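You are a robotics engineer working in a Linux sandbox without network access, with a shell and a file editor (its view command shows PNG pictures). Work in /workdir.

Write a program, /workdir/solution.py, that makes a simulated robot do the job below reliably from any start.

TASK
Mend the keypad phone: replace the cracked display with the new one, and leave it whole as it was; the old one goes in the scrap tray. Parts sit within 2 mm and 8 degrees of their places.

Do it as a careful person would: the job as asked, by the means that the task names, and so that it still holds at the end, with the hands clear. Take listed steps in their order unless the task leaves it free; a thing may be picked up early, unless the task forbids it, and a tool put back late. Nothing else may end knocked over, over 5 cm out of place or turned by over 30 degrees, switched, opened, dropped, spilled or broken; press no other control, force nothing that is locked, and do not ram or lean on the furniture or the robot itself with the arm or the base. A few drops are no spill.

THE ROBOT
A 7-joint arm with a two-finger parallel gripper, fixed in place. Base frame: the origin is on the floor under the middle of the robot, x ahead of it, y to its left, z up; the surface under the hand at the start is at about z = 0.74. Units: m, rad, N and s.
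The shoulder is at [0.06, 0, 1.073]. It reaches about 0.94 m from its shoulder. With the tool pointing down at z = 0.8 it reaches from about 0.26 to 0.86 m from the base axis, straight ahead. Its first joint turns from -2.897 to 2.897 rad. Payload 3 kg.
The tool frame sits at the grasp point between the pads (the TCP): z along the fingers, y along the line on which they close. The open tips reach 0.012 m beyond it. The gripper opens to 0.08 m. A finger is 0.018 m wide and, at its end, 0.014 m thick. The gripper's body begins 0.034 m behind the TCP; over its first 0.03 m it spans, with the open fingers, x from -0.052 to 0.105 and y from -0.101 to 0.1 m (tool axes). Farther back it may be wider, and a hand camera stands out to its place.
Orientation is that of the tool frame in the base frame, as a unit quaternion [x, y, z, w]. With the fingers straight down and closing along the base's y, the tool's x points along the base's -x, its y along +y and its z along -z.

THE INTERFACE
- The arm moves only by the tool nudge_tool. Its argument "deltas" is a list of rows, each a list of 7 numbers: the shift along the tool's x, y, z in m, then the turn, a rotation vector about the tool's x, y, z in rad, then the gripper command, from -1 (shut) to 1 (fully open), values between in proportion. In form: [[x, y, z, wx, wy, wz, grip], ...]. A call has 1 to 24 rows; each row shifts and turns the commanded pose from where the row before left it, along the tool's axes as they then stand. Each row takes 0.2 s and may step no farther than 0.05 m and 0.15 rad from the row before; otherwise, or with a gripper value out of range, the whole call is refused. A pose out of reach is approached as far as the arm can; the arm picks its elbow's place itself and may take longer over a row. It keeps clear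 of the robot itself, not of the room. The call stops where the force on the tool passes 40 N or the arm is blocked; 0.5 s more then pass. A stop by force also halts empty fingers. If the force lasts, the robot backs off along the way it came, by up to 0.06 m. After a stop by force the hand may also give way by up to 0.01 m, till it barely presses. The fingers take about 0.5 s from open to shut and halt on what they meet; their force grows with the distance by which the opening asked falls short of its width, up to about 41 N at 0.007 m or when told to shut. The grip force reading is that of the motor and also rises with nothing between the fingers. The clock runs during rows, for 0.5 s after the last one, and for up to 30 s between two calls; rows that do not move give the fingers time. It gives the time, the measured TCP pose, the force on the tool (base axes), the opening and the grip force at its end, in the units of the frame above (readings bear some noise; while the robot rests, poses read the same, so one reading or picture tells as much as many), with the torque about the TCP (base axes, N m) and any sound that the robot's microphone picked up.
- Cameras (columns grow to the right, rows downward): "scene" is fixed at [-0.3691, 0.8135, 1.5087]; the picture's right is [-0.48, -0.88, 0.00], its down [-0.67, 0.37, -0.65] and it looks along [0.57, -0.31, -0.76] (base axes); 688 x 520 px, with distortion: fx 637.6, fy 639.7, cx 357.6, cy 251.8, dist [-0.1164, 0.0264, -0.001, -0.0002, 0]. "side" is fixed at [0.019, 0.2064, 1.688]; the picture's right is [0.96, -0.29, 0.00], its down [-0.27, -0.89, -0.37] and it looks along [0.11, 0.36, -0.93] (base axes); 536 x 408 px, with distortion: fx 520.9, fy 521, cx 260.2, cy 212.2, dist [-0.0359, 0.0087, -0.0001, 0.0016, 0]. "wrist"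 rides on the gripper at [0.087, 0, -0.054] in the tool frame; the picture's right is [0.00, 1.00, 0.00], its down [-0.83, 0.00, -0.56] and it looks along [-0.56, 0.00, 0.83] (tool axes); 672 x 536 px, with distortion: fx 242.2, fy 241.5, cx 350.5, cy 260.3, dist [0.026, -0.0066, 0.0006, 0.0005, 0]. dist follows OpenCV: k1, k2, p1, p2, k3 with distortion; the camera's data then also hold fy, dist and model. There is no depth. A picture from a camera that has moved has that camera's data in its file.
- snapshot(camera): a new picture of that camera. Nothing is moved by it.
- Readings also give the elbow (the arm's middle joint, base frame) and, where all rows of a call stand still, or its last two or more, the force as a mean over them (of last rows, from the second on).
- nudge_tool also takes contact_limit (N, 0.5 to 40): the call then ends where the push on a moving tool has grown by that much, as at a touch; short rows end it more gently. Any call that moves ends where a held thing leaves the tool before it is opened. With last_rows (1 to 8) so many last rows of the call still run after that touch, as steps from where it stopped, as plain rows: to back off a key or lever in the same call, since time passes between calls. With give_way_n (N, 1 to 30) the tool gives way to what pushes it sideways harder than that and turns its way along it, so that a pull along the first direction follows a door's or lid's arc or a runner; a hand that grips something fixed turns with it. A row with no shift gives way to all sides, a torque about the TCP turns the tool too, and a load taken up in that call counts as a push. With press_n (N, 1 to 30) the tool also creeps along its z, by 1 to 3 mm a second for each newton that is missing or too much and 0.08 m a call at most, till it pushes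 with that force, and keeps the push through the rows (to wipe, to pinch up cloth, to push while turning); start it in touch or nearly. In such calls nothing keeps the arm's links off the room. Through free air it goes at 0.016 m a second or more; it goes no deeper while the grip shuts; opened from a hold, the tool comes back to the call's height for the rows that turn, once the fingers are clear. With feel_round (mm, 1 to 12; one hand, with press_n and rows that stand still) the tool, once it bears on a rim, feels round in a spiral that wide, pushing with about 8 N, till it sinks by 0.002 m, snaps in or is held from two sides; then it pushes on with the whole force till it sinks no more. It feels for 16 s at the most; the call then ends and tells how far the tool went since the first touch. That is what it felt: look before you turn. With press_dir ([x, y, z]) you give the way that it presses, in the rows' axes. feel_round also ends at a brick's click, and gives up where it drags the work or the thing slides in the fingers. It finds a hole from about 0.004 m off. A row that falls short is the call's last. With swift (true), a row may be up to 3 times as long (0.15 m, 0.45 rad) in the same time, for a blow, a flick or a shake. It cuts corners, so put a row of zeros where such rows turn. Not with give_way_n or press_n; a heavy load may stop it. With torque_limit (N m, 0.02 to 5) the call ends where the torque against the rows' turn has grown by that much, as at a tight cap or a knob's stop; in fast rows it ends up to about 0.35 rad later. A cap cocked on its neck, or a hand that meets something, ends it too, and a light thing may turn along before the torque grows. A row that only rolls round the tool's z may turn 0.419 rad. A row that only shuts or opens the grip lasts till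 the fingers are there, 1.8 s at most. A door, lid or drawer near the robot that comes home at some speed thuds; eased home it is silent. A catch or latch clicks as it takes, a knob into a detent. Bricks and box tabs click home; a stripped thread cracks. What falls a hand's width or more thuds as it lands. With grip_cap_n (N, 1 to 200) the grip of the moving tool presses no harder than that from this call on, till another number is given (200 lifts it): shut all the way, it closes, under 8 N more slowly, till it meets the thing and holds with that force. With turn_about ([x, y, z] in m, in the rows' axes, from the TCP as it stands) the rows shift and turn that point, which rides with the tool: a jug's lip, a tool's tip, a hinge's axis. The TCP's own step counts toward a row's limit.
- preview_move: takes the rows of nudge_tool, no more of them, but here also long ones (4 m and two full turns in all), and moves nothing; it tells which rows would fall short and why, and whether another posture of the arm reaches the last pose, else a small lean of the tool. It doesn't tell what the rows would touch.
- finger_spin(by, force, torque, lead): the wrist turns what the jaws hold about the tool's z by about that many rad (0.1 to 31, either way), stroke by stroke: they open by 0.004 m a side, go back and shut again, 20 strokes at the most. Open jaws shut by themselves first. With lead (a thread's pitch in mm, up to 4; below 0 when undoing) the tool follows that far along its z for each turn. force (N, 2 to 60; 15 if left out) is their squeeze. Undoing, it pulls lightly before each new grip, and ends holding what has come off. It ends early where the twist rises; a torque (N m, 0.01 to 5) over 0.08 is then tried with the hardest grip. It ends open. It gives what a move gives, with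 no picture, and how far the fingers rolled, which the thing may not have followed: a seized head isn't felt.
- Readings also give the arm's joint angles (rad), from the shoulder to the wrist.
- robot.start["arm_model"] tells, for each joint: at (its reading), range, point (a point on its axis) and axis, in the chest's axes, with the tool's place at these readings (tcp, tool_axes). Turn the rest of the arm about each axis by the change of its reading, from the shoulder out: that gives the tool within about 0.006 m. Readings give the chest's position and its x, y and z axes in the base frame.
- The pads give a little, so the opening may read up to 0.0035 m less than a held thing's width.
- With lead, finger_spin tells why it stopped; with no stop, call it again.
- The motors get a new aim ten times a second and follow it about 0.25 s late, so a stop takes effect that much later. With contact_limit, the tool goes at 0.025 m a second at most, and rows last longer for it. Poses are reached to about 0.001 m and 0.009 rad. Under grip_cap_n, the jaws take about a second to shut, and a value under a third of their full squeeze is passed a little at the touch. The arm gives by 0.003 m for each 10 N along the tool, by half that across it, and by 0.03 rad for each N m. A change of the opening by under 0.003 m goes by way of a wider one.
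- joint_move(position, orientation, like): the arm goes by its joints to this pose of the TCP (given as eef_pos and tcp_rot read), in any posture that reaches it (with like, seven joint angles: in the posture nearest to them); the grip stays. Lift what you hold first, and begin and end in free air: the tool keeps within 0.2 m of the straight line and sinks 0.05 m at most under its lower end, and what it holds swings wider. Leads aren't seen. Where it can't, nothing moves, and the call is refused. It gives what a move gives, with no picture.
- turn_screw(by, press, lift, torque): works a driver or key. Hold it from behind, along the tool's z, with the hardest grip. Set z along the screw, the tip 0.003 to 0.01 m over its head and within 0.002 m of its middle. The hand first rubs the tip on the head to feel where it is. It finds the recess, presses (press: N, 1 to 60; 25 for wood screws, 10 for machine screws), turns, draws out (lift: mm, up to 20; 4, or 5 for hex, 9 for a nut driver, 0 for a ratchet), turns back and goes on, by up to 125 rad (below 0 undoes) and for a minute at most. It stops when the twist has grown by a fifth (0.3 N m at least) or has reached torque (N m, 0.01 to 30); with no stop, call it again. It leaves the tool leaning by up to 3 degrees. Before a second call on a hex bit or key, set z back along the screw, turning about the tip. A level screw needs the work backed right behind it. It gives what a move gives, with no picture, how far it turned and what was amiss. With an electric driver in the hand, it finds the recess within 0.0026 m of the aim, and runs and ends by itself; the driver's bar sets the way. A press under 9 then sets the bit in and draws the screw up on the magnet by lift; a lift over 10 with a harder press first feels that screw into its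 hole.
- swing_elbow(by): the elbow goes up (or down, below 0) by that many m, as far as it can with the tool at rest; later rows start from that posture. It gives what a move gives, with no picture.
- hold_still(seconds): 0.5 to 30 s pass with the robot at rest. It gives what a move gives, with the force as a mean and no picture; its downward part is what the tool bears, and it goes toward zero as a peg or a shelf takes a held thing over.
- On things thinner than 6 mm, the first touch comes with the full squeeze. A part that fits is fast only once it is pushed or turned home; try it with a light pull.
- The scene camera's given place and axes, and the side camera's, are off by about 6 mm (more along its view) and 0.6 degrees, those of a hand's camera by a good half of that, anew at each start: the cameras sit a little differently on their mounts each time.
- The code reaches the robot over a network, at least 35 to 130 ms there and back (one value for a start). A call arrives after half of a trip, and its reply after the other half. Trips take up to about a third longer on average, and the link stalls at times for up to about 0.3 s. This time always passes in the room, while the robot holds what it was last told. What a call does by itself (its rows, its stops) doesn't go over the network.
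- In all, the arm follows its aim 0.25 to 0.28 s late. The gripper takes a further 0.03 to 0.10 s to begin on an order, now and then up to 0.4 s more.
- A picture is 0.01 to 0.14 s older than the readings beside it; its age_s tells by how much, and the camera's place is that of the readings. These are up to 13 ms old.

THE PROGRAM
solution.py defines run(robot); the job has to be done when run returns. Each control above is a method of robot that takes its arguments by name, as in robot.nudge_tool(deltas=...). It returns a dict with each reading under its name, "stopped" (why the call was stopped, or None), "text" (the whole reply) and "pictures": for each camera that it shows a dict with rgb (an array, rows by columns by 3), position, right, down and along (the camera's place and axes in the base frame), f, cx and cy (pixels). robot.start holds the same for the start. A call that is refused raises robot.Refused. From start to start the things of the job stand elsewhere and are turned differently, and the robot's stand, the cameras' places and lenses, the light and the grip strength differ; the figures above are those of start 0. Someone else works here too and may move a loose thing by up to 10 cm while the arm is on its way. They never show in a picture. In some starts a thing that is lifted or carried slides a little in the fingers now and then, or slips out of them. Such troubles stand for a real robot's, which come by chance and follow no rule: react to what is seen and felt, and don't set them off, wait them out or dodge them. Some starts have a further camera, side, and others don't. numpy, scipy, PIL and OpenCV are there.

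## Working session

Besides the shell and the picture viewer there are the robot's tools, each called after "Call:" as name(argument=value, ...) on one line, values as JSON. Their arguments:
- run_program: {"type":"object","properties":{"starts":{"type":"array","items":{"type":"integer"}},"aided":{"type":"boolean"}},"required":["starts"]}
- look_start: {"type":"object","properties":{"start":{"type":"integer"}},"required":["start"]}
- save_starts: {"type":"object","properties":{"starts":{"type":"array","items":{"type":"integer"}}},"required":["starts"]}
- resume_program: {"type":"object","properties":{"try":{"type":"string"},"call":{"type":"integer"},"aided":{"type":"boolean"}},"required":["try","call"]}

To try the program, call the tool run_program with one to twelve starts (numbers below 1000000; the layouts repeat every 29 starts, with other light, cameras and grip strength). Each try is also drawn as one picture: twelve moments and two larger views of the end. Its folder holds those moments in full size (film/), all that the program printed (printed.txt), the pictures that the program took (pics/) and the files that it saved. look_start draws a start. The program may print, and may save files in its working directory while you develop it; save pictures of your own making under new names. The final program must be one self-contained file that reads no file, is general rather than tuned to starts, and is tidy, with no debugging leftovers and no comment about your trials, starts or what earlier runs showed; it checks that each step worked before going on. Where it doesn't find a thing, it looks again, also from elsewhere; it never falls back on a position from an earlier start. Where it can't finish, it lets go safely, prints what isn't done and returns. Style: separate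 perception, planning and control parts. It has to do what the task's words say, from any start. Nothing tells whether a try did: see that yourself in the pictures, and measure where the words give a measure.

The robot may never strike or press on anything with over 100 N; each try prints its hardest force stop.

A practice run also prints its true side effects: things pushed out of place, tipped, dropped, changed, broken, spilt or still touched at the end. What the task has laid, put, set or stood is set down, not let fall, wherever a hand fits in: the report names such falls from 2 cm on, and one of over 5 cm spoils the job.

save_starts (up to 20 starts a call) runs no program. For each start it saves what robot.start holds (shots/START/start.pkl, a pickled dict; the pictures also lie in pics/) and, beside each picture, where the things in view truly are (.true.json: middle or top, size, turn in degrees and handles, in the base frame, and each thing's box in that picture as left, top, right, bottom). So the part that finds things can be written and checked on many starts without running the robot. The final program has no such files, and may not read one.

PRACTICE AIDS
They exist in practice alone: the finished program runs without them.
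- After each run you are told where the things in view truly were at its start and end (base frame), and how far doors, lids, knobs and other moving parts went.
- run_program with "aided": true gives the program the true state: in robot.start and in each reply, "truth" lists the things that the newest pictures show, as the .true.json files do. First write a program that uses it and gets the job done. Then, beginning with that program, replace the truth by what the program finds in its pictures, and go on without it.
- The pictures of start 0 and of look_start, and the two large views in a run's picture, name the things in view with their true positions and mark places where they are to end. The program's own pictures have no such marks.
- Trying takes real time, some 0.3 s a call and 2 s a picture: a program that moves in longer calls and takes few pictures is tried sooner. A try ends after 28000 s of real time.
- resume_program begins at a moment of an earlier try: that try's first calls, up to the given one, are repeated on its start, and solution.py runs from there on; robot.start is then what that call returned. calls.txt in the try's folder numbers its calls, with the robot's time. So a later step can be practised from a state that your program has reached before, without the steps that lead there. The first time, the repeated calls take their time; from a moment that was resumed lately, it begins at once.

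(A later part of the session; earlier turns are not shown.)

```bash
cd /workdir; cat src/f_plan.py src/g_arm.py src/h_hand.py
```

```text
# ------------------------------------------------------------------ planning

DOWN = np.array([[0, -1, 0, 0], [-1, 0, 0, 0], [0, 0, -1, 0], [0, 0, 0, 1.0]])
SHOULDER = np.array([0.06, 0.0, 1.073])
WRIST_REACH = 0.708
FINGERTIP = 12.35 * MM
CARRY_FOOT = BOARD + 0.016
LOOK_HEIGHT = BOARD + 0.045


class Part:
    """How a part is held and seated; sizes in mm, in the phone's frame.

    box: width, length, y of the middle, foot, top. grip: y of the fingers, height of their tips, height
    of what stands under them at the seat. aside: where its middle is laid on the work rest. tuck: points
    to the corner that goes in first, and tells how far from its place that corner is lowered. play: how
    far off it may look in its seat. latches: for a part that fits over its seat and latches, how many
    latches of the phone then hold.
    """

    def __init__(self, shape, box, grip, aside, tuck=(0, 0), squeeze=20, press=6, play=1.2, latches=0):
        self.shape, self.squeeze, self.press, self.play, self.latches = shape, squeeze, press, play * MM, latches
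        self.tuck = np.array([*tuck, 0]) * MM
        self.width, self.length = box[0] * MM, box[1] * MM
        self.middle, self.top = (np.array([0, box[2], z]) * MM for z in box[3:])
        self.grip = pose((0, grip[0] * MM, grip[1] * MM + FINGERTIP)) @ DOWN
        self.rib = grip[2] * MM
        self.aside = pose(np.multiply(aside, (MM, MM, 1)) - self.middle)

    def corner_at(self, sx, sy):
        return self.middle + (sx * self.width / 2, sy * self.length / 2, 0)

    def corners(self, T):
        return apply(T, [self.corner_at(sx, sy) for sx in (-1, 1) for sy in (-1, 1)])

    def lowest(self, T):
        return self.corners(T)[:, 2].min()

    def offset(self, A, B):
        """The shift of the middle and the turn that lead from pose A to pose B, in A's axes."""
        D = inverse(A) @ B
        return apply(D, self.middle) - self.middle, turn_of(D)

    def lying(self, T, height):
        """The pose laid flat, with the part's foot at this height."""
        return level(*apply(T, self.middle)[:2], height, yaw_of(T)) @ pose(-self.middle)

    def resting(self, T, table):
        """A seen pose laid flat on the surface of the bench that it all but lies on; None if there is none."""
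        foot = apply(T, self.middle)[2]
        tops = table + np.array([0, REST_TOP, PEDESTAL_TOP, BOARD_TOP])
        nearest = min(np.r_[tops, tops + self.middle[2]], key=lambda height: abs(height - foot))
        return self.lying(T, nearest) if abs(nearest - foot) < 1.1 * MM and tilt_of(T) < 2.5 * DEG else None

    def is_handy(self, T):
        """Whether the part, lying so, can be taken by its usual grip."""
        grip = T @ self.grip
        return tilt_of(T) < 10 * DEG and lean_needed(grip[:3, 3]) < 0.05 and abs(heading_of(grip) - 0.8) < 2.7

    def finger_room(self, hold):
        """How far the fingertips stay over the phone when the part, held so, is in its seat."""
        tips = [(x, side * self.width / 2, FINGERTIP) for x in (-0.008, 0.008) for side in (-1, 1)]
        return apply(inverse(hold), tips)[:, 2].min() - self.rib


DISPLAY = Part('display', (36, 42, 21.5, 0, 4.2), (21.5, 1.85, 1.2), (-40, 15, PEDESTAL_TOP), (1.5, 1.5))
PARTS = {
    'cover': Part('cover', (50, 116, 0, 0, 8), (0, 1.55, 0), (35, 55, PEDESTAL_TOP), (1, 1), 35, 12, latches=2),
    'keypad': Part('keypad', (40, 48.8, -27.5, 0, 8.4), (-27.5, 2.85, 1.8), (-40, 92, PEDESTAL_TOP), (1.5, -0.6)),
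    'rocker': Part('rocker', (14.8, 11.7, -11.5, 5, 9.5), (-11.5, 6.6, 8.4), (35, -60, PEDESTAL_TOP), squeeze=10, play=0.9),
    'frame': Part('frame', (39.4, 46, 22, 0, 5.2), (22, 1.55, 0), (0, -95, REST_TOP), (1.5, 1.5), press=12, latches=1),
    'speaker': Part('speaker', (16, 8, 49.5, 2, 6.1), (55.5, 3.6, 1.9), (-40, -60, PEDESTAL_TOP), squeeze=10, play=0.6),
    'old display': DISPLAY,
    'new display': DISPLAY,
}
RIDERS = {'keypad': 'rocker', 'frame': 'speaker'}


def raised(T, by):
    return pose((0, 0, by)) @ T


def at_height(T, z):
    return raised(T, z - T[2, 3])


def bearing(position):
    return np.arctan2(position[1] - SHOULDER[1], position[0] - SHOULDER[0])


def heading_of(tool):
    """Where the hand's camera points, counted from the way to the robot, within the wrist's range."""
    return wrap(np.arctan2(tool[1, 0], tool[0, 0]) - bearing(tool[:3, 3]) - 1.25 * np.pi) + 0.25 * np.pi


def tool_at(position, heading, lean=0.0):
    """The tool pointing down with this heading, its wrist leant towards the robot."""
    return level(*position, bearing(position)) @ pose(turn=(0, -lean, 0)) @ level(0, 0, 0, heading - np.pi / 2) @ DOWN


def lean_needed(position):
    """The least lean at which the arm reaches this position."""
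    out, up = np.linalg.norm(position[:2] - SHOULDER[:2]), position[2] - SHOULDER[2]
    for lean in np.arange(0, 0.7, 0.01):
        s, c = np.sin(lean), np.cos(lean)
        if np.hypot(out - 0.207 * s - 0.088 * c, up + 0.207 * c - 0.088 * s) <= WRIST_REACH:
            break
    return lean


def within_reach(tool, limit=0.775):
    out = tool[:2, 3] - SHOULDER[:2]
    return pose((*out * min(0.0, limit / np.linalg.norm(out) - 1), 0)) @ tool


def route(start, goal, floor):
    """Waypoints from start to goal that cross no lower than the floor, and turn the wrist within easy
    reach and the way it can go."""
    first, last = (at_height(T, max(T[2, 3], floor)) for T in (start, goal))
    inner = [tool_at(within_reach(T)[:3, 3], heading_of(T)) for T in (first, last)]
    swing = abs(heading_of(last) - heading_of(first))
    points = [first] if start[2, 3] < floor - MM else []
    if swing > 0.7 and lean_needed(first[:3, 3]) > 0:
        points.append(inner[0])
    if swing > 2.5:
        points.append(tool_at((inner[0][:3, 3] + inner[1][:3, 3]) / 2, (heading_of(first) + heading_of(last)) / 2))
    if swing > 0.7 and lean_needed(last[:3, 3]) > 0:
        points.append(inner[1])
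    return points + ([last] if goal[2, 3] < floor - MM else []) + [goal]


def search_views():
    """Poses high over the places where a bench may stand."""
    ways = (0.8, 1.6, 0, -0.8, -1.6)
    return [tool_at(SHOULDER + (0.42 * np.cos(way), 0.42 * np.sin(way), 0.03), 0.0) for way in ways]


def first_view(phone):
    return within_reach(phone @ pose((-0.05, -0.07, 0.17)) @ DOWN)


def calibration_views(phone, eye):
    """Poses from which the camera (at `eye` on the tool) looks at the phone from many sides."""
    target, views = apply(phone, (-0.005, -0.01, 0)), []
    for heading, lean in ((-1.0, 0.35), (-0.6, 0), (0.3, 0), (0.9, 0.35), (1.5, 0), (2.2, 0), (2.3, 0.5)):
        tool = tool_at(target + (0, 0, 0.088), heading, lean)
        camera = tool @ eye
        spot = camera[:3, 3] + camera[:3, 2] * (target[2] - camera[2, 3]) / camera[2, 2]
        views.append(within_reach(pose(target - spot) @ tool))
    return views


def overviews(phone):
    """Sets of poses that each show the whole bench."""
    sets = [[(-0.16, -0.1, 0.12, 0), (0.02, -0.1, 0.12, 0), (0.19, -0.1, 0.12, 0)],
            [(-0.12, -0.02, 0.15, -0.7), (-0.1, -0.03, 0.15, 0.7), (0.13, -0.03, 0.15, -0.7), (0.15, -0.02, 0.15, 0.7)]]
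    return [[within_reach(phone @ level(*view) @ DOWN) for view in views] for views in sets]


def close_views(part, T):
    """Two poses just over a part, from which it shows between the fingers."""
    grip = T @ part.grip
    position = np.r_[grip[:2, 3], max(LOOK_HEIGHT, grip[2, 3] + 0.03)]
    if lean_needed(position) > 0:
        return [tool_at(position, np.pi + turn, lean_needed(position)) for turn in (-0.35, 0.2)]
    heading = np.clip(heading_of(grip), -1.3, 2.6)
    return [within_reach(tool_at(position, heading + turn) @ pose((-0.012, 0, 0))) for turn in (-0.5, 0.5)]


def rescue_grips(part, T, spot):
    """Tool poses and widths for moving a part that lies anyhow to a spot: across either of its axes,
    with the tool as upright as it can be. The grip that needs the least sideways lean comes first."""
    middle, grips = apply(T, part.middle), []
    lean = lean_needed(middle + (0, 0, FINGERTIP))
    down = tool_at(middle, 0.0, lean)[:3, 2]
    tips = middle + T[:3, 2] * 1.6 * MM + (0, 0, 0.008 * np.sin(lean))

    def awkwardness(tool):
        return max(abs(heading_of(P) - 0.6) for P in (tool, spot @ inverse(T) @ tool)) - 6 * tool[2, 0]

    for y, width in ((T[:3, 0], part.width), (T[:3, 1], part.length)):
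        z = down - (down @ y) * y
        z /= np.linalg.norm(z)
        tool = pose(tips - z * FINGERTIP)
        tool[:3, :3] = np.c_[np.cross(y, z), y, z]
        if width < 0.07:
            grips.append((abs(down @ y), min(tool, tool @ level(0, 0, 0, np.pi), key=awkwardness), width))
    return [grip[1:] for grip in sorted(grips, key=lambda grip: grip[0])]


def laying(part, hold, spot, most=12 * DEG):
    """The tool's pose that lays the held part on a spot as flat as a slight lean of the tool allows."""
    tool = spot @ inverse(hold)
    upright = level(*tool[:3, 3], yaw_of(tool @ DOWN)) @ DOWN
    tool = blend(upright, tool, most / max(most, tilt_of(tool @ DOWN)))
    held = part.lying(tool @ hold, part.lowest(tool @ hold))
    return pose(apply(spot, part.middle) - apply(held, part.middle)) @ tool


def on_top(part, T):
    """The tool's pose with the fingertips on the middle of the part."""
    return level(*apply(T, part.top) + (0, 0, FINGERTIP), yaw_of(T)) @ DOWN


def ring(tool, radius, twist):
    """Poses that go once round this one, twisting to and fro, and back to it."""
    return [tool @ pose((radius * np.cos(a), radius * np.sin(a), 0), (0, 0, twist * np.sin(2 * a)))
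            for a in np.arange(8) * np.pi / 4] + [tool]


def tray_view(tray):
    return within_reach(tool_at(apply(tray, (0, 0, 0.11)), 0.0))


def in_tray(tray, points, margin):
    return np.all(np.abs(apply(inverse(tray), points)[..., :2]) <= np.array([0.052, 0.047]) - margin)


def over_tray(tray, part, hold, phone):
    """The tool's pose at which the held part meets the tray's floor, leaning only if the tray is far off."""
    middle = apply(tray, (0, 0, TRAY_FLOOR + 0.016))
    inward = level(0, 0, 0, bearing(middle))[:3, 0] * -MM
    outline = np.array([(sx * x, sy * y, 0.01) for sx in (-1, 1) for sy in (-1, 1)
                        for x, y in ((0.009, part.width / 2 + 0.019), (part.length / 2, part.width / 2))])
    plans = []
    for shift in range(0, 26, 2):
        position = middle + shift * inward
        lean = lean_needed(position)
        tool = tool_at(position, np.pi, lean) if lean > 0 else level(*position, yaw_of(phone)) @ DOWN
        if shift == 0 or in_tray(tray, apply(tool, outline), 0.005):
            plans.append((lean, shift, tool))
    tool = min(plans, key=lambda plan: plan[:2])[2]
    return raised(tool, tray[2, 3] + TRAY_FLOOR - part.lowest(tool @ hold))


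def tuck_poses(part, seat, side):
    """The part's poses for seating it: one corner low and clear of the seat's walls, pushed against
    them, laid flat, and home."""
    sx, sy, _ = np.sign(part.tuck) * (side, 1, 0)
    inward = part.tuck * (side, 1, 0) * (-1 if part.latches else 1)
    tilt = about(part.corner_at(sx, sy), (-sy * min(2, 0.12 / part.length) * DEG, sx * 2 * DEG, 0))
    clear, pushed = seat @ pose(-inward), seat @ pose(np.sign(inward) * 0.8 * MM)
    return clear @ tilt, pushed @ tilt, pushed, seat


# ------------------------------------------------------------ control: the arm

STIFFNESS = np.array([6700.0, 6700.0, 3300.0])


class Mishap(Exception):
    """A step went wrong and can be tried again."""


class Stuck(Exception):
    """The job cannot go on."""


class Arm:
    """Moves the tool. Rows are steps from the commanded pose, which is tracked here as `aim`."""

    def __init__(self, robot):
        self.robot, self.reading = robot, robot.start
        self.aim, self.doubt = self.pose, 0.5 * MM
        self.jaws = float(np.clip(self.opening / 0.04 - 1, -1, 1))
        self.latches, self.snapped = 0, False
        self.random = np.random.default_rng(0)

    @property
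    def pose(self):
        return pose(self.reading['eef_pos'], Rotation.from_quat(self.reading['tcp_rot']).as_rotvec())

    @property
    def opening(self):
        return self.reading['opening']

    @property
    def force(self):
        return np.array(self.reading.get('mean force', self.reading['contact_force']))

    def send(self, rows, **options):
        """Runs the rows and listens for latches; tells whether the rows ran unstopped."""
        deltas = [[round(float(v), 7) for v in row] + [self.jaws] for row in rows]
        self.reading = self.robot.nudge_tool(deltas=deltas, **options)
        for sound in re.findall('snap|pop', str(self.reading.get('heard'))):
            self.snapped = sound == 'snap'
            self.latches = max(0, self.latches + (1 if self.snapped else -1))
        return not self.reading['stopped']

    def move(self, *goals, step=0.04, turn=0.12, rest=1, **options):
        """Goes through the goals in straight lines; tells whether it got there unstopped."""
        path = [self.aim]
        for goal in goals:
            start = path[-1]
            shift, spin = np.linalg.norm(step_between(start, goal).reshape(2, 3), axis=1)
            count = int(max(1, np.ceil(shift / step), np.ceil(spin / turn)))
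            path += [blend(start, goal, (i + 1) / count) for i in range(count)]
            self.doubt = np.hypot(self.doubt, 0.005 * shift)
        path += path[-1:] * rest
        pressing = 'press_n' in options
        for first in range(0, len(path) - 1, 24):
            leg = path[first:first + 25]
            self.aim = leg[-1].copy()
            if not self.send(list(map(step_between, leg, leg[1:])), **options) or not (pressing or self.on_course()):
                self.resync()
                return False
        if pressing:
            self.resync()
        elif rest and np.linalg.norm(self.force) < 2:
            self.learn()
        return True

    def on_course(self):
        shift, spin = np.linalg.norm(step_between(self.aim, self.pose).reshape(2, 3), axis=1)
        return shift < 0.006 and spin < 0.04

    def learn(self):
        """Corrects the tracked aim by the measured pose, which scatters about it."""
        gain = self.doubt ** 2 / (self.doubt ** 2 + (0.6 * MM) ** 2)
        position = self.aim[:3, 3] + gain * (self.pose[:3, 3] - self.aim[:3, 3])
        self.aim = blend(self.aim, self.pose, 0.15)
        self.aim[:3, 3] = position
        self.doubt = max(self.doubt * np.sqrt(1 - gain), 0.25 * MM)

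    def resync(self):
        """Works the aim out anew from the measured pose and the push that bends the arm."""
        if np.linalg.norm(turn_of(inverse(self.aim) @ self.pose)) > 0.025:
            self.aim = self.pose
        self.aim[:3, 3] = self.pose[:3, 3] - self.force / STIFFNESS
        self.doubt = 0.8 * MM

    def settle(self, goal, within, tries=30):
        """Each move lands a little differently: repeats it till the tool is within these bounds (tool axes)."""
        for attempt in range(tries):
            if np.all(np.abs((inverse(goal) @ self.pose)[:3, 3]) <= np.multiply(within, 1 + 0.03 * attempt)):
                return True
            jitter = self.random.uniform(-1, 1, 6) * np.r_[np.multiply(within, 0.6), 0.002, 0.002, 0.001]
            self.move(goal @ pose(jitter[:3], jitter[3:]))
        return False

    def wait(self, seconds):
        self.send([np.zeros(6)] * round(seconds / 0.2))

    def open(self, width):
        self.jaws = float(np.clip(width / 0.04 - 1, -1, 1))
        self.wait(0.6)

    def shut(self, force):
        self.jaws = -1.0
        self.send([np.zeros(6)] * 4, grip_cap_n=force)


# ----------------------------------------------------------- control: the hand

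class Hand:
    """Takes, carries, lays down and seats parts.

    `hold` is the held part's pose in the tool's frame, and `width` is its width between the pads.
    """

    def __init__(self, arm):
        self.arm, self.part, self.hold, self.width = arm, None, None, None

    @property
    def held_pose(self):
        return self.arm.pose @ self.hold

    def move(self, *goals, **options):
        """A move that minds the part in the fingers; tells whether it got there unstopped."""
        arrived = self.arm.move(*goals, **options)
        if self.part is not None and self.arm.opening < self.width - 0.003:
            raise Mishap('it slipped in the fingers')
        return arrived

    def clear_height(self, tool):
        """The height at which the tool, turned so, passes over all that is on the bench."""
        if self.part is None:
            return LOOK_HEIGHT - 0.005
        return tool[2, 3] + CARRY_FOOT - self.part.lowest(tool @ self.hold)

    def travel(self, goal, rest=1):
        """Goes to the goal over the top of all that is on the bench."""
        for _ in range(2):
            floor = max(self.clear_height(tool) for tool in (self.arm.aim, goal))
            if self.move(*route(self.arm.aim, goal, floor), step=0.04 if self.part is None else 0.025, rest=rest):
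                return
            if self.arm.reading['stopped']:
                break
        raise Mishap('the arm did not get to where it was sent')

    def hover(self, tool):
        """Goes to over this pose."""
        self.travel(at_height(tool, self.clear_height(tool)), rest=2)

    def descend(self, goal, limit, step=0.003):
        """Comes down on the goal from above; tells whether it met nothing that pushed harder than the limit."""
        self.travel(at_height(goal, max(self.clear_height(goal), goal[2, 3])))
        return self.move(goal, step=step, contact_limit=limit)

    def touch(self, tool, push):
        """Brings the fingertips down on what is at about this pose, and presses on it."""
        if self.descend(raised(tool, 0.004), 2, step=0.002):
            self.move(raised(tool, -0.004), step=0.0008, contact_limit=1.5, rest=0)
        self.move(self.arm.aim, rest=6, press_n=push)

    def slide(self, goals, push, **options):
        """Goes through the goals sideways while pressing down."""
        self.move(*(at_height(goal, self.arm.aim[2, 3]) for goal in goals), press_n=push, **options)

    def withdraw(self):
        self.arm.move(at_height(self.arm.aim, max(self.arm.aim[2, 3], LOOK_HEIGHT - 0.005)), step=0.012, rest=0)

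    # With empty fingers

    def feel(self, spot):
        """The height of the surface at this spot."""
        self.arm.shut(10)
        self.touch(raised(spot @ DOWN, FINGERTIP), 2)
        height = self.arm.pose[2, 3] - FINGERTIP
        self.withdraw()
        self.arm.open(0.08)
        return height

    def rub_in(self, part, T, seat):
        """Slides a small part that lies on the rim of its pocket into it, under the shut fingers; tells
        whether they felt it down."""
        home = on_top(part, seat)
        self.arm.shut(10)
        self.touch(on_top(part, T), 1.2)
        for radius in (MM, 2 * MM, 3 * MM):
            self.slide([home] + ring(home, radius, 30 * radius), 1.2, step=0.0008, turn=0.04, rest=3)
            down = self.arm.pose[2, 3] < home[2, 3] + 0.4 * MM
            if down:
                break
        self.withdraw()
        self.arm.open(0.04)
        return down

    def press_home(self, part, seat):
        """Presses on both long sides of a part that lies in its seat."""
        self.arm.open(part.width - 0.007)
        self.touch(on_top(part, seat), 2)
        self.move(self.arm.aim, rest=8, press_n=part.press)
        self.move(self.arm.aim, rest=5, press_n=2)
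        self.withdraw()

    def grasp(self, part, T, grip, width):
        """Shuts twice: the first time centres the part, which may tip it; the second takes it level."""
        arm = self.arm
        arm.open(width + 0.006)
        if not self.descend(grip, 4):
            raise Mishap('something is in the way of the fingers')
        arm.settle(grip, (1.2 * MM, 0.3 * MM, 0.4 * MM))
        arm.shut(4)
        arm.open(width + 0.004)
        for force in (4, part.squeeze):
            arm.shut(force)
            if not -2 * MM < arm.opening - width < 1.0 * MM:
                arm.open(width + 0.006)
                raise Mishap('the fingers did not close on its sides')
        miss = (inverse(arm.pose) @ grip)[:3, 3]
        self.part, self.hold, self.width = part, pose(miss * (1, 0, 1)) @ inverse(grip) @ T, arm.opening

    # With a part

    def lift(self):
        self.move(raised(self.arm.aim, 0.006), step=0.001)
        self.move(at_height(self.arm.aim, max(self.clear_height(self.arm.aim), self.arm.aim[2, 3])), step=0.006, rest=2)

    def lay(self, goal):
        """Lowers the tool to about this pose, till the part touches, and lets go; gives the part's pose."""
        if self.descend(raised(goal, 0.003), 2, step=0.002):
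            if self.move(raised(goal, -0.004), step=0.0007, contact_limit=2, rest=0):
                self.move(at_height(goal, TABLE + FINGERTIP - 0.002), step=0.001, contact_limit=2, rest=0)
        return self.release()

    def lay_on(self, spot):
        return self.lay(laying(self.part, self.hold, spot))

    def put_down(self, spot):
        """Lays what is still held on this spot or else right below; gives the pose at which it left the fingers."""
        for far in (True, False):
            self.arm.wait(1)
            self.width = self.arm.opening
            if self.width < 0.003:
                break
            with suppress(Mishap):
                return self.lay_on(spot) if far else self.lay(raised(self.arm.aim, -0.01))
        return self.release()

    def tuck(self, seat, side):
        """Seats the part by feel; tells whether it went down to its seat and, if it has to, latched."""
        arm, part = self.arm, self.part
        clear, pushed, flat, home = (T @ inverse(self.hold) for T in tuck_poses(part, seat, side))
        light = 2.5
        if not self.descend(raised(clear, 0.005), 4):
            return False
        arm.settle(raised(clear, 0.005), (0.6 * MM, 0.6 * MM, MM))
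        arm.snapped = False
        self.move(raised(clear, -0.003), step=0.0006, contact_limit=1.5, rest=0)
        self.move(arm.aim, rest=3, press_n=light)
        self.slide([pushed], light, step=0.0006, rest=3)
        self.slide([flat], light, turn=0.008, rest=4)
        self.slide([home], part.press, step=0.0004, rest=6)
        if not self.is_down(seat):
            self.slide(ring(home, 0.8 * MM, 0.01), light, step=0.0005, rest=2)
            self.slide([home], part.press, rest=6)
        return self.is_down(seat)

    def is_down(self, seat):
        return self.arm.snapped if self.part.latches else self.part.offset(seat, self.held_pose)[0][2] < 0.7 * MM

    def release(self):
        """Eases off, opens and rises; gives the pose at which the part was left."""
        arm, T = self.arm, self.held_pose
        if arm.force[2] > 3.5:
            arm.move(arm.aim, rest=5, press_n=2)
        arm.open(self.width + 0.007)
        self.part = None
        self.withdraw()
        return T
```

```bash
cd /workdir; cat src/i_job.py; cat harness.py; cat stub.sh build.sh solution.py
```

```text
# -------------------------------------------------------------------- the job

class Job:
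    """Takes the phone apart, scraps the old display and builds the phone up again, looking after each step."""

    def __init__(self, robot):
        self.robot, self.arm, self.vision = robot, Arm(robot), Vision(robot.start)
        self.hand = Hand(self.arm)
        self.phone = self.rest = self.tray = None
        self.pictures = []
        self.places = {}
        self.riding = dict(RIDERS)
        self.scrapped, self.fumbles = False, 0
        self.arm.latches = PARTS['cover'].latches

    @property
    def table(self):
        return self.rest[2, 3]

    # Looking

    def snapshot(self, camera='wrist'):
        shot = self.robot.snapshot(camera=camera)['pictures'][camera]
        return self.vision.picture(camera, shot, self.arm.reading)

    def look_from(self, views):
        self.pictures = []
        for view in views:
            self.hand.travel(view, rest=2)
            self.pictures.append(self.snapshot())
        return self.pictures

    def glimpses(self):
        """Pictures of the room: those of the start, then new ones from other places."""
        start = self.robot.start
        yield [self.vision.picture(camera, shot, start) for camera, shot in start['pictures'].items()]
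        for view in search_views():
            self.arm.move(*route(self.arm.aim, view, view[2, 3]), rest=2)
            yield [self.snapshot(camera) for camera in start['pictures']]

    def find_bench(self):
        for pictures in self.glimpses():
            score, rough = max((find_phone(picture) for picture in pictures), key=lambda found: found[0])
            if score < 0.45:
                continue
            view = first_view(rough)
            self.arm.move(*route(self.arm.aim, view, max(1.0, self.arm.aim[2, 3])), rest=2)
            picture = self.snapshot()
            rough = self.vision.place_phone(picture, rough)
            if rough is not None and self.measure_bench(picture, rough):
                self.places = {name: self.phone for name in PARTS if name != 'new display'}
                return
        raise Stuck('the phone is not to be seen')

    def measure_bench(self, picture, rough):
        """Finds the exact poses of the phone and the work rest: by sight, and their height by touch."""
        pictures = [picture] + self.look_from(calibration_views(rough, self.vision.mount.pose))
        pictures += self.look_from(overviews(rough)[0])
        found = self.vision.calibrate(pictures, rough, 0.005)
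        if found is None:
            return False
        phone, rest = found
        table = self.hand.feel(rest @ PARTS['frame'].aside @ pose(PARTS['frame'].middle)) - REST_TOP
        if abs(table + BOARD_TOP - phone[2, 3]) < 0.002:
            phone, rest = self.vision.calibrate(pictures, at_height(phone, table + BOARD_TOP), 0) or found
        self.phone, self.rest = phone, at_height(rest, phone[2, 3] - BOARD_TOP)
        return True

    def surveys(self):
        """Takes one set of pictures of the whole bench after another."""
        for views in overviews(self.phone):
            yield self.look_from(views)

    def spot_tray(self):
        """Tells whether the pictures of the whole bench show the tray, and notes where."""
        for body in self.vision.candidates('tray', self.pictures, [at_height(self.phone, self.table)], BENCH):
            if body.match > 0.5:
                self.tray = level(*body.pose[:2, 3], self.table, yaw_of(body.pose))
                return True
        return False

    def tray_is_below(self):
        """Looks from over the tray; tells whether it still stands there."""
        body = self.vision.locate('tray', [self.snapshot()], self.tray)
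        return body.match > 0.45 and np.linalg.norm(body.pose[:2, 3] - self.tray[:2, 3]) < 0.008

    def find_tray(self):
        if self.tray is not None:
            self.hand.travel(tray_view(self.tray), rest=2)
            if self.tray_is_below():
                return
        if not any(self.spot_tray() for _ in self.surveys()):
            raise Stuck('the scrap tray is not to be seen')

    def middle_of(self, name):
        return apply(self.places[name], PARTS[name].middle)

    def guesses(self, name, planes, bounds):
        """Where the pictures just taken show the part; places that other parts have come last."""
        part = PARTS[name]
        others = [self.middle_of(other) for other in self.places if other != name]
        poses = [body.pose for body in self.vision.candidates(part.shape, self.pictures, planes, bounds)][:3]
        return sorted(poses, key=lambda T: any(np.linalg.norm(apply(T, part.middle) - p) < 0.008 for p in others))

    def guesses_on_bench(self, name):
        heights = self.table + np.array([0.003, PEDESTAL_TOP, 0.022, BOARD_TOP + 0.002]) - PARTS[name].middle[2]
        return self.guesses(name, [at_height(self.phone, height) for height in heights], BENCH)

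    def guesses_near(self, name, point):
        heights = self.table + np.arange(0.002, 0.042, 0.004) - PARTS[name].middle[2]
        return self.guesses(name, [level(*point[:2], height, 0) for height in heights], NEARBY)

    def spot(self, name, guess):
        """Tells whether the close pictures just taken show the part near this pose, and notes where."""
        part, small = PARTS[name], name in RIDERS.values()
        body = self.vision.locate(part.shape, self.pictures, guess)
        if body.match < (0.85 if small else 0.65) or body.seen < 0.3:
            return False
        if part is DISPLAY and (crack_level(self.pictures, body.pose) > 7.5) != (name == 'old display'):
            return False
        backwards = small and abs(yaw_of(inverse(self.phone) @ body.pose)) > np.pi / 2
        self.places[name] = body.pose @ about(part.middle, (0, 0, np.pi * backwards))
        return True

    def inspect(self, name, guess):
        self.look_from(close_views(PARTS[name], guess))
        return self.spot(name, guess)

    def look_round(self, name, guess):
        """Looks closely for the part at this pose and, failing that, all round it."""
        return self.inspect(name, guess) or any(
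            self.inspect(name, other) for other in self.guesses_near(name, apply(guess, PARTS[name].middle)))

    def find(self, name):
        if name in self.places and self.look_round(name, self.places[name]):
            return
        for _ in self.surveys():
            if any(self.look_round(name, guess) for guess in self.guesses_on_bench(name)):
                return
        raise Stuck(f'the {name} is not to be seen')

    def look_at_held(self):
        """Measures how the part sits in the fingers."""
        picture = self.snapshot()
        body = self.vision.locate_held(self.hand.part.shape, picture, self.hand.hold)
        if body.match < 0.55:
            raise Mishap('it does not show between the fingers')
        self.hand.hold = inverse(picture.tool) @ body.pose

    def is_near(self, name, T, shift, height, turn):
        moved, turned = PARTS[name].offset(T, self.places[name])
        return np.abs(moved[:2]).max() < shift and abs(moved[2]) < height and np.linalg.norm(turned) < turn

    def is_home(self, name):
        part, T = PARTS[name], self.places[name]
        if name in RIDERS.values():
            return self.is_near(name, self.phone, part.play, 0.8 * MM, 3.5 * DEG)
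        rise = part.corners(T)[:, 2].max() - self.phone[2, 3]
        return self.is_near(name, self.phone, part.play, 1.2 * MM, 2 * DEG) and rise < 1.15 * MM

    # Steps

    def take(self, name):
        """Lifts a part from where it was just seen, and tells whether it is held as it has to be. One that
        lies too awkwardly for that is moved to the work rest instead."""
        part, T, spot = PARTS[name], self.places[name], self.rest @ PARTS[name].aside
        flat = part.resting(T, self.table)
        if flat is not None:
            T = self.vision.locate_flat(part.shape, self.pictures, flat)
        usual = [(T @ part.grip, part.width)] * 2 if part.is_handy(T) else []
        grips = usual + rescue_grips(part, T, spot)
        choice = self.fumbles % len(grips)
        self.fumbles += 1
        self.hand.grasp(part, T, *grips[choice])
        self.fumbles = 0
        self.hand.lift()
        if part.latches:
            self.arm.latches = min(self.arm.latches, part.latches - 1)
        if choice >= len(usual):
            self.leave(name, self.hand.lay_on(spot))
            return False
        self.look_at_held()
        return True

    def leave(self, name, T):
        """Notes where a part that was let go at this pose should now lie."""
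        part = PARTS[name]
        self.places[name] = part.lying(T, min(part.lowest(T), self.phone[2, 3] + part.middle[2]))
        if name in self.riding:
            self.places[self.riding[name]] = self.places[name]

    def mind_rider(self, name):
        """Puts aside the small part that this one carries, if it has left its pocket; tells whether it had."""
        rider, T = self.riding.get(name), self.places[name]
        if rider is None:
            return False
        if (self.spot(rider, T) or self.inspect(rider, T)) and self.is_near(rider, T, 0.003, 0.002, 20 * DEG):
            return False
        del self.riding[name]
        self.carry_out(self.set_aside, rider)
        return True

    def set_aside(self, name):
        spot = self.rest @ PARTS[name].aside
        self.find(name)
        if self.is_near(name, spot, 0.01, 0.002, 10 * DEG):
            self.mind_rider(name)
            return True
        if self.take(name):
            self.leave(name, self.hand.lay_on(spot))
        return False

    def scrap(self, name):
        part, hand = PARTS[name], self.hand
        self.find_tray()
        self.find(name)
        if in_tray(self.tray, self.middle_of(name), 0.012) and self.middle_of(name)[2] < self.table + 0.01:
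            return True
        if self.take(name):
            hand.hover(over_tray(self.tray, part, hand.hold, self.phone))
            if not self.tray_is_below():
                raise Mishap('the scrap tray has left its place')
            self.leave(name, hand.lay(over_tray(self.tray, part, hand.hold, self.phone)))
        return False

    def install(self, name):
        part, hand = PARTS[name], self.hand
        self.find(name)
        if self.is_home(name):
            return True
        if self.mind_rider(name) or not self.take(name):
            return False
        for side in (1, -1):
            hand.hover(self.phone @ inverse(hand.hold))
            self.look_at_held()
            if part.finger_room(hand.hold) < -0.5 * MM:
                raise Mishap('it sits too high in the fingers to be seated')
            if hand.tuck(self.phone, side):
                self.leave(name, hand.release())
                return False
            hand.lift()
        raise Mishap('it does not go into its seat')

    def install_rider(self, name):
        """Lays a small part over its pocket and, if it does not drop in, slides it in."""
        part = PARTS[name]
        self.find(name)
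        if not self.is_near(name, self.phone, 0.6 * part.length, 0.0045, 60 * DEG):
            if self.take(name):
                self.leave(name, self.hand.lay_on(self.phone))
            return False
        if not self.is_home(name):
            down = self.hand.rub_in(part, self.places[name], self.phone)
            self.leave(name, self.phone)
            if not (down and self.inspect(name, self.phone) and self.is_near(name, self.phone, 0.0013, 0.0013, 0.09)):
                return False
        self.riding.update({carrier: rider for carrier, rider in RIDERS.items() if rider == name})
        return True

    def make_fast(self, name):
        if self.arm.latches >= PARTS[name].latches:
            return True
        self.hand.press_home(PARTS[name], self.phone)
        if name in RIDERS:
            self.carry_out(self.install_rider, RIDERS[name])
        return False

    def recover(self, name):
        """Empties the hand after a mishap."""
        if self.hand.part is not None:
            self.leave(name, self.hand.put_down(self.rest @ PARTS[name].aside))
        self.hand.withdraw()
        self.arm.open(0.05)

    def carry_out(self, step, name, tries=10):
        """Repeats a step till its own look finds it done."""
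        self.fumbles = 0
        for _ in range(tries):
            try:
                if step(name):
                    return
            except Mishap as mishap:
                print(f'The {name}: {mishap}; trying again.')
                self.recover(name)
        raise Stuck(f'the {name} cannot be brought to its place')

    def open_up(self):
        for name in ('cover', 'keypad', 'frame'):
            self.carry_out(self.set_aside, name)

    def build_up(self):
        self.carry_out(self.install, 'new display')
        for carrier in ('frame', 'keypad'):
            self.carry_out(self.install, carrier)
            self.carry_out(self.install_rider, RIDERS[carrier])
        self.carry_out(self.make_fast, 'frame', tries=3)
        self.carry_out(self.install, 'cover', tries=6)
        self.carry_out(self.make_fast, 'cover', tries=3)
        self.carry_out(self.install_rider, 'rocker')

    def mend(self):
        self.find_bench()
        self.places.update({'new display': guess for guess in self.guesses_on_bench('new display')[:1]})
        self.spot_tray()
        self.open_up()
        self.carry_out(self.scrap, 'old display')
        self.scrapped = True
        for _ in range(2):
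            try:
                return self.build_up()
            except Stuck as trouble:
                print(f'Opening the phone again: {trouble}.')
                self.open_up()
        self.build_up()

    def undone(self):
        """What is left to do, going by where the parts were last seen."""
        left = [] if self.scrapped else ['scrap the old display']
        left += [f'fit the {name}' for name in PARTS
                 if name != 'old display' and not (name in self.places and self.is_home(name))]
        return left + (['latch the phone'] if self.arm.latches < PARTS['cover'].latches else [])

    def stand_back(self):
        """Puts down what is still held and takes the hand clear of the bench."""
        if self.phone is not None:
            if self.hand.part is not None:
                self.hand.put_down(self.rest @ self.hand.part.aside)
            self.hand.withdraw()
            self.arm.move(*route(self.arm.aim, first_view(self.phone), LOOK_HEIGHT))


def run(robot):
    job = Job(robot)
    try:
        job.mend()
        print('The phone is mended.')
    except (Stuck, Mishap, robot.Refused) as trouble:
        print(f'Giving up: {trouble}. Not done: {", ".join(job.undone())}.')
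    job.stand_back()
import glob,pickle,sys,time,traceback,os
for f in sorted(glob.glob(os.environ.get('SRC','/workdir/src')+'/[a-z]_*.py')): exec(compile(open(f).read(),f,'exec'))
np.set_printoptions(suppress=True,linewidth=200,precision=2)
def show(T): return np.r_[T[:3,3]*1000,turn_of(T)/DEG]
class Recorder:
    def __init__(s,robot,verbose=False):
        s.r=robot; s.start=robot.start; s.Refused=robot.Refused; s.last=robot.start; s.log=[]; s.tag=''; s.T={}; s.verbose=verbose; s.f=open('moves.txt','w',buffering=1); s.n=0; s.upd(robot.start)
    def upd(s,r):
        for t in r.get('truth') or []: s.T[t['name']]=t
    def snapshot(s,camera):
        r=s.r.snapshot(camera=camera); s.upd(r); s.n+=1
        pic=dict(r['pictures'][camera]); pic['rgb']=cv2.imencode('.png',np.asarray(pic['rgb']))[1]
        s.log.append(dict(tag=s.tag,n=s.n,cam=camera,pic=pic,state={k:v for k,v in s.last.items() if k not in('pictures','truth','text')},truth=r.get('truth')))
        return r
    def __getattr__(s,name):
        f=getattr(s.r,name)
        def g(**k):
            r=f(**k); s.n+=1
            if 'eef_pos' in r:
                s.last=r
                D=np.array(k.get('deltas',[[0]*7])); print(s.n,s.tag[:22],len(D),'d',np.round(D[:,:3].sum(0)*1000,1),{a:b for a,b in k.items() if a!='deltas'} or '',np.array(r['eef_pos'])*1000,r['tcp_rot'],r.get('mean force',r['contact_force']),r['opening'],(r['stopped'] or '')[:60],r.get('heard') or '',file=s.f)
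                if s.verbose or r.get('heard') or (r['stopped'] and 'changed by as much' not in r['stopped']): s.say(f"      #{s.n} {len(k.get('deltas',()))} { {a:b for a,b in k.items() if a!='deltas'} or ''}")
            return r
        return g
    def say(s,tag):
        L=s.last
        print(tag,np.array(L['eef_pos'])*1000,'F',L.get('mean force',L['contact_force']),'op',L['opening'],L['gripper_force'],(L['stopped'] or '')[:150],L.get('heard') or '','t',L['time_s'])
    def truth(s,*names):
        for n in names:
            t=s.T.get(n)
            if t: print('      truth',n,(t.get('centre'),t.get('yaw'),t.get('tilt'),t.get('foot_top_z')))
    def save(s): pickle.dump(s.log,open('log.pkl','wb'))
TN={'cover':'front cover','keypad':'keypad','rocker':'menu rocker','frame':'display frame','speaker':'ear speaker','old display':'cracked display','new display':'new display'}
def offs(part,A,B):
    a,b=part.offset(A,B); return np.r_[a*1000,b/DEG]
def spy(obj,name,after=None,before=None):
    f=getattr(obj,name)
    def g(*a,**k):
        c=before(*a,**k) if before else None
        r=f(*a,**k)
        if after: after(r,c,*a,**k)
        return r
    setattr(obj,name,g)
def instrument(job,R):
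    V,H,A=job.vision,job.hand,job.arm
    shape={p.shape:p for p in PARTS.values()}
    def st(kind):
        def f(name): R.tag=f'{kind} {name}'; print(f'== {kind} {name} #{R.n} t={R.last["time_s"]} pic {len(R.log)}')
        return f
    for k in ('set_aside','scrap','install','install_rider','recover','make_fast'): spy(job,k,before=st(k))
    spy(V,'place_phone',lambda r,c,*a: print('place_phone',None if r is None else show(r)))
    spy(V,'calibrate',lambda r,c,*a: print('calibrate',r and [show(T) for T in r],'mount',show(inverse(V.mount.given)@V.mount.pose),'digits',len(V.shapes['keypad'])))
    def loc(r,c,sh,pics,guess):
        p=shape.get(sh)
        if p is None: print('   locate',sh,show(r.pose),'m %.2f'%r.match); return
        o=offs(p,job.phone,r.pose); home=np.abs(o[:3]).max()<6
        print('   locate',sh,'vs phone' if home else 'vs guess',o if home else offs(p,guess,r.pose),'m %.2f s %.2f'%(r.match,r.seen),'' if home else np.r_[r.middle*1000,yaw_of(r.pose)/DEG,tilt_of(r.pose)/DEG], 'crack %.1f'%crack_level(pics,r.pose) if sh=='display' else '')
    spy(V,'locate',loc)
    spy(job,'spot',lambda r,c,name,g: R.truth(TN[name]))
    spy(H,'feel',lambda r,c,*a: print('feel',r*1000))
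    spy(V,'locate_held',lambda r,c,sh,p,hold: print('   held',sh,'vs prior',offs(shape[sh],p.tool@hold,r.pose),'m %.2f'%r.match,'op',A.opening,'room %.2f'%(1000*shape[sh].finger_room(inverse(p.tool)@r.pose))))
    spy(V,'candidates',lambda r,c,sh,*a: print('   candidates',sh,[(round(float(b.match),2),np.round(b.middle*1000).astype(int).tolist(),round(yaw_of(b.pose)/DEG),round(tilt_of(b.pose)/DEG)) for b in r[:4]]))
    spy(H,'grasp',lambda r,c,part,T,grip,w: R.say(f'   grasp #{R.n} miss {show(inverse(grip)@A.pose)}'),lambda part,T,grip,w: (w!=part.width or tilt_of(T)>0.05) and print('   grip',w,'part',show(T),'tool',show(grip@DOWN)))
    spy(H,'rub_in',lambda r,c,*a: print('   rub',f'#{R.n}'))
    spy(H,'slide',lambda r,c,*a,**k: print('      slide',offs(H.part,job.phone,H.held_pose) if H.part else show(inverse(job.phone)@A.pose@DOWN),'F',A.force))
    spy(H,'tuck',lambda r,c,*a: print('   tuck',a[1],r,f'#{R.n}'))
    spy(H,'lay',lambda r,c,goal: print('   lay',show(r),'miss',show(inverse(goal)@r@inverse(H.hold)),f'#{R.n}'))
def dropper(job,R,chance,only=None,span=(0.05,0.95)):
    rng=np.random.default_rng(int(abs(sum(R.start['joint angles']))*1e4)+int(os.environ.get('SEED',0))); done=set(); A=job.arm; send=A.send
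    def f(rows,**k):
        lat=np.linalg.norm(np.sum(rows,0)[:2])
        if job.hand.part is not None and lat>0.06 and R.tag not in done and 'recover' not in R.tag:
            done.add(R.tag)
            if rng.random()<chance and (only is None or any(o in R.tag for o in only)):
                d=np.cumsum(np.linalg.norm(np.array(rows)[:,:2],axis=1)); i=int(np.searchsorted(d,rng.uniform(*span)*d[-1]))
                op=(job.hand.width+0.008)/0.04-1
                D=[list(map(float,r))+[-1.0] for r in rows[:i]]+[list(map(float,r))+[op] for r in rows[i:i+1]]+[[0.]*6+[op]]*2+[[0.]*6+[-1.]]*3
                A.reading=R.nudge_tool(deltas=D); A.reading['stopped']='dropped by the test'
                print('   DROP',R.tag,f'#{R.n}',apply(inverse(job.phone),apply(job.hand.held_pose,job.hand.part.middle))*1000); return False
        return send(rows,**k)
    A.send=f
def dev_run(robot,body=None,quiet=True,drop=None):
    out=sys.stdout
    if quiet: sys.stdout=open('dev.txt','w',buffering=1)
    R=Recorder(robot); job=Job(R); instrument(job,R); t=time.time()
    if drop: dropper(job,R,*drop)
    try:
        try:
            (body or Job.mend)(job); print('MENDED')
        except (Stuck,Mishap,robot.Refused) as e: print('NOT DONE',repr(e),job.undone())
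        job.stand_back()
    except Exception: traceback.print_exc(file=sys.stdout)
    finally:
        R.save(); pickle.dump(dict(phone=job.phone,rest=job.rest,tray=job.tray,places=job.places,mount=job.vision.mount.pose,given=job.vision.mount.given,shapes=job.vision.shapes),open('state.pkl','wb'))
        print('calls',R.n,'pics',len(R.log),'sim',R.last['time_s'],'real %.0f'%(time.time()-t))
        if quiet: sys.stdout=out; print(''.join(open('dev.txt').readlines()[-2:])[-200:])
def resume_run(robot,run,body,quiet=True):
    d=f'/workdir/runs/{run}'; st=pickle.load(open(d+'/state.pkl','rb'))
    S=pickle.load(open(f'/workdir/shots/{int(d.split("start")[1])%29}/start.pkl','rb'))
    class Rb:
        def __init__(s): s.start=dict(robot.start,pictures=S['pictures']); s.Refused=robot.Refused
        def __getattr__(s,n): return getattr(robot,n)
    def go(job):
        V=job.vision; V.mount.given=st['given']; V.mount.pose=st['mount']; V.shapes['keypad']=st['shapes']['keypad']
        job.phone,job.rest,job.tray=st['phone'],st['rest'],st['tray']; job.R=job.robot
        body(job,st)
    dev_run(Rb(),go,quiet)
#!/bin/bash
cd /workdir
printf "import sys\nsys.path.insert(0,'/workdir')\nfrom harness import *\ndef run(robot): dev_run(robot)\n" > solution.py
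#!/bin/bash
cd /workdir
{ cat head.txt; cat src/[a-z]_*.py; } > solution.py
python -m py_compile solution.py && wc -l solution.py
import sys
sys.path.insert(0,'/workdir')
from harness import *
def run(robot): dev_run(robot,drop=(0.5,))
```

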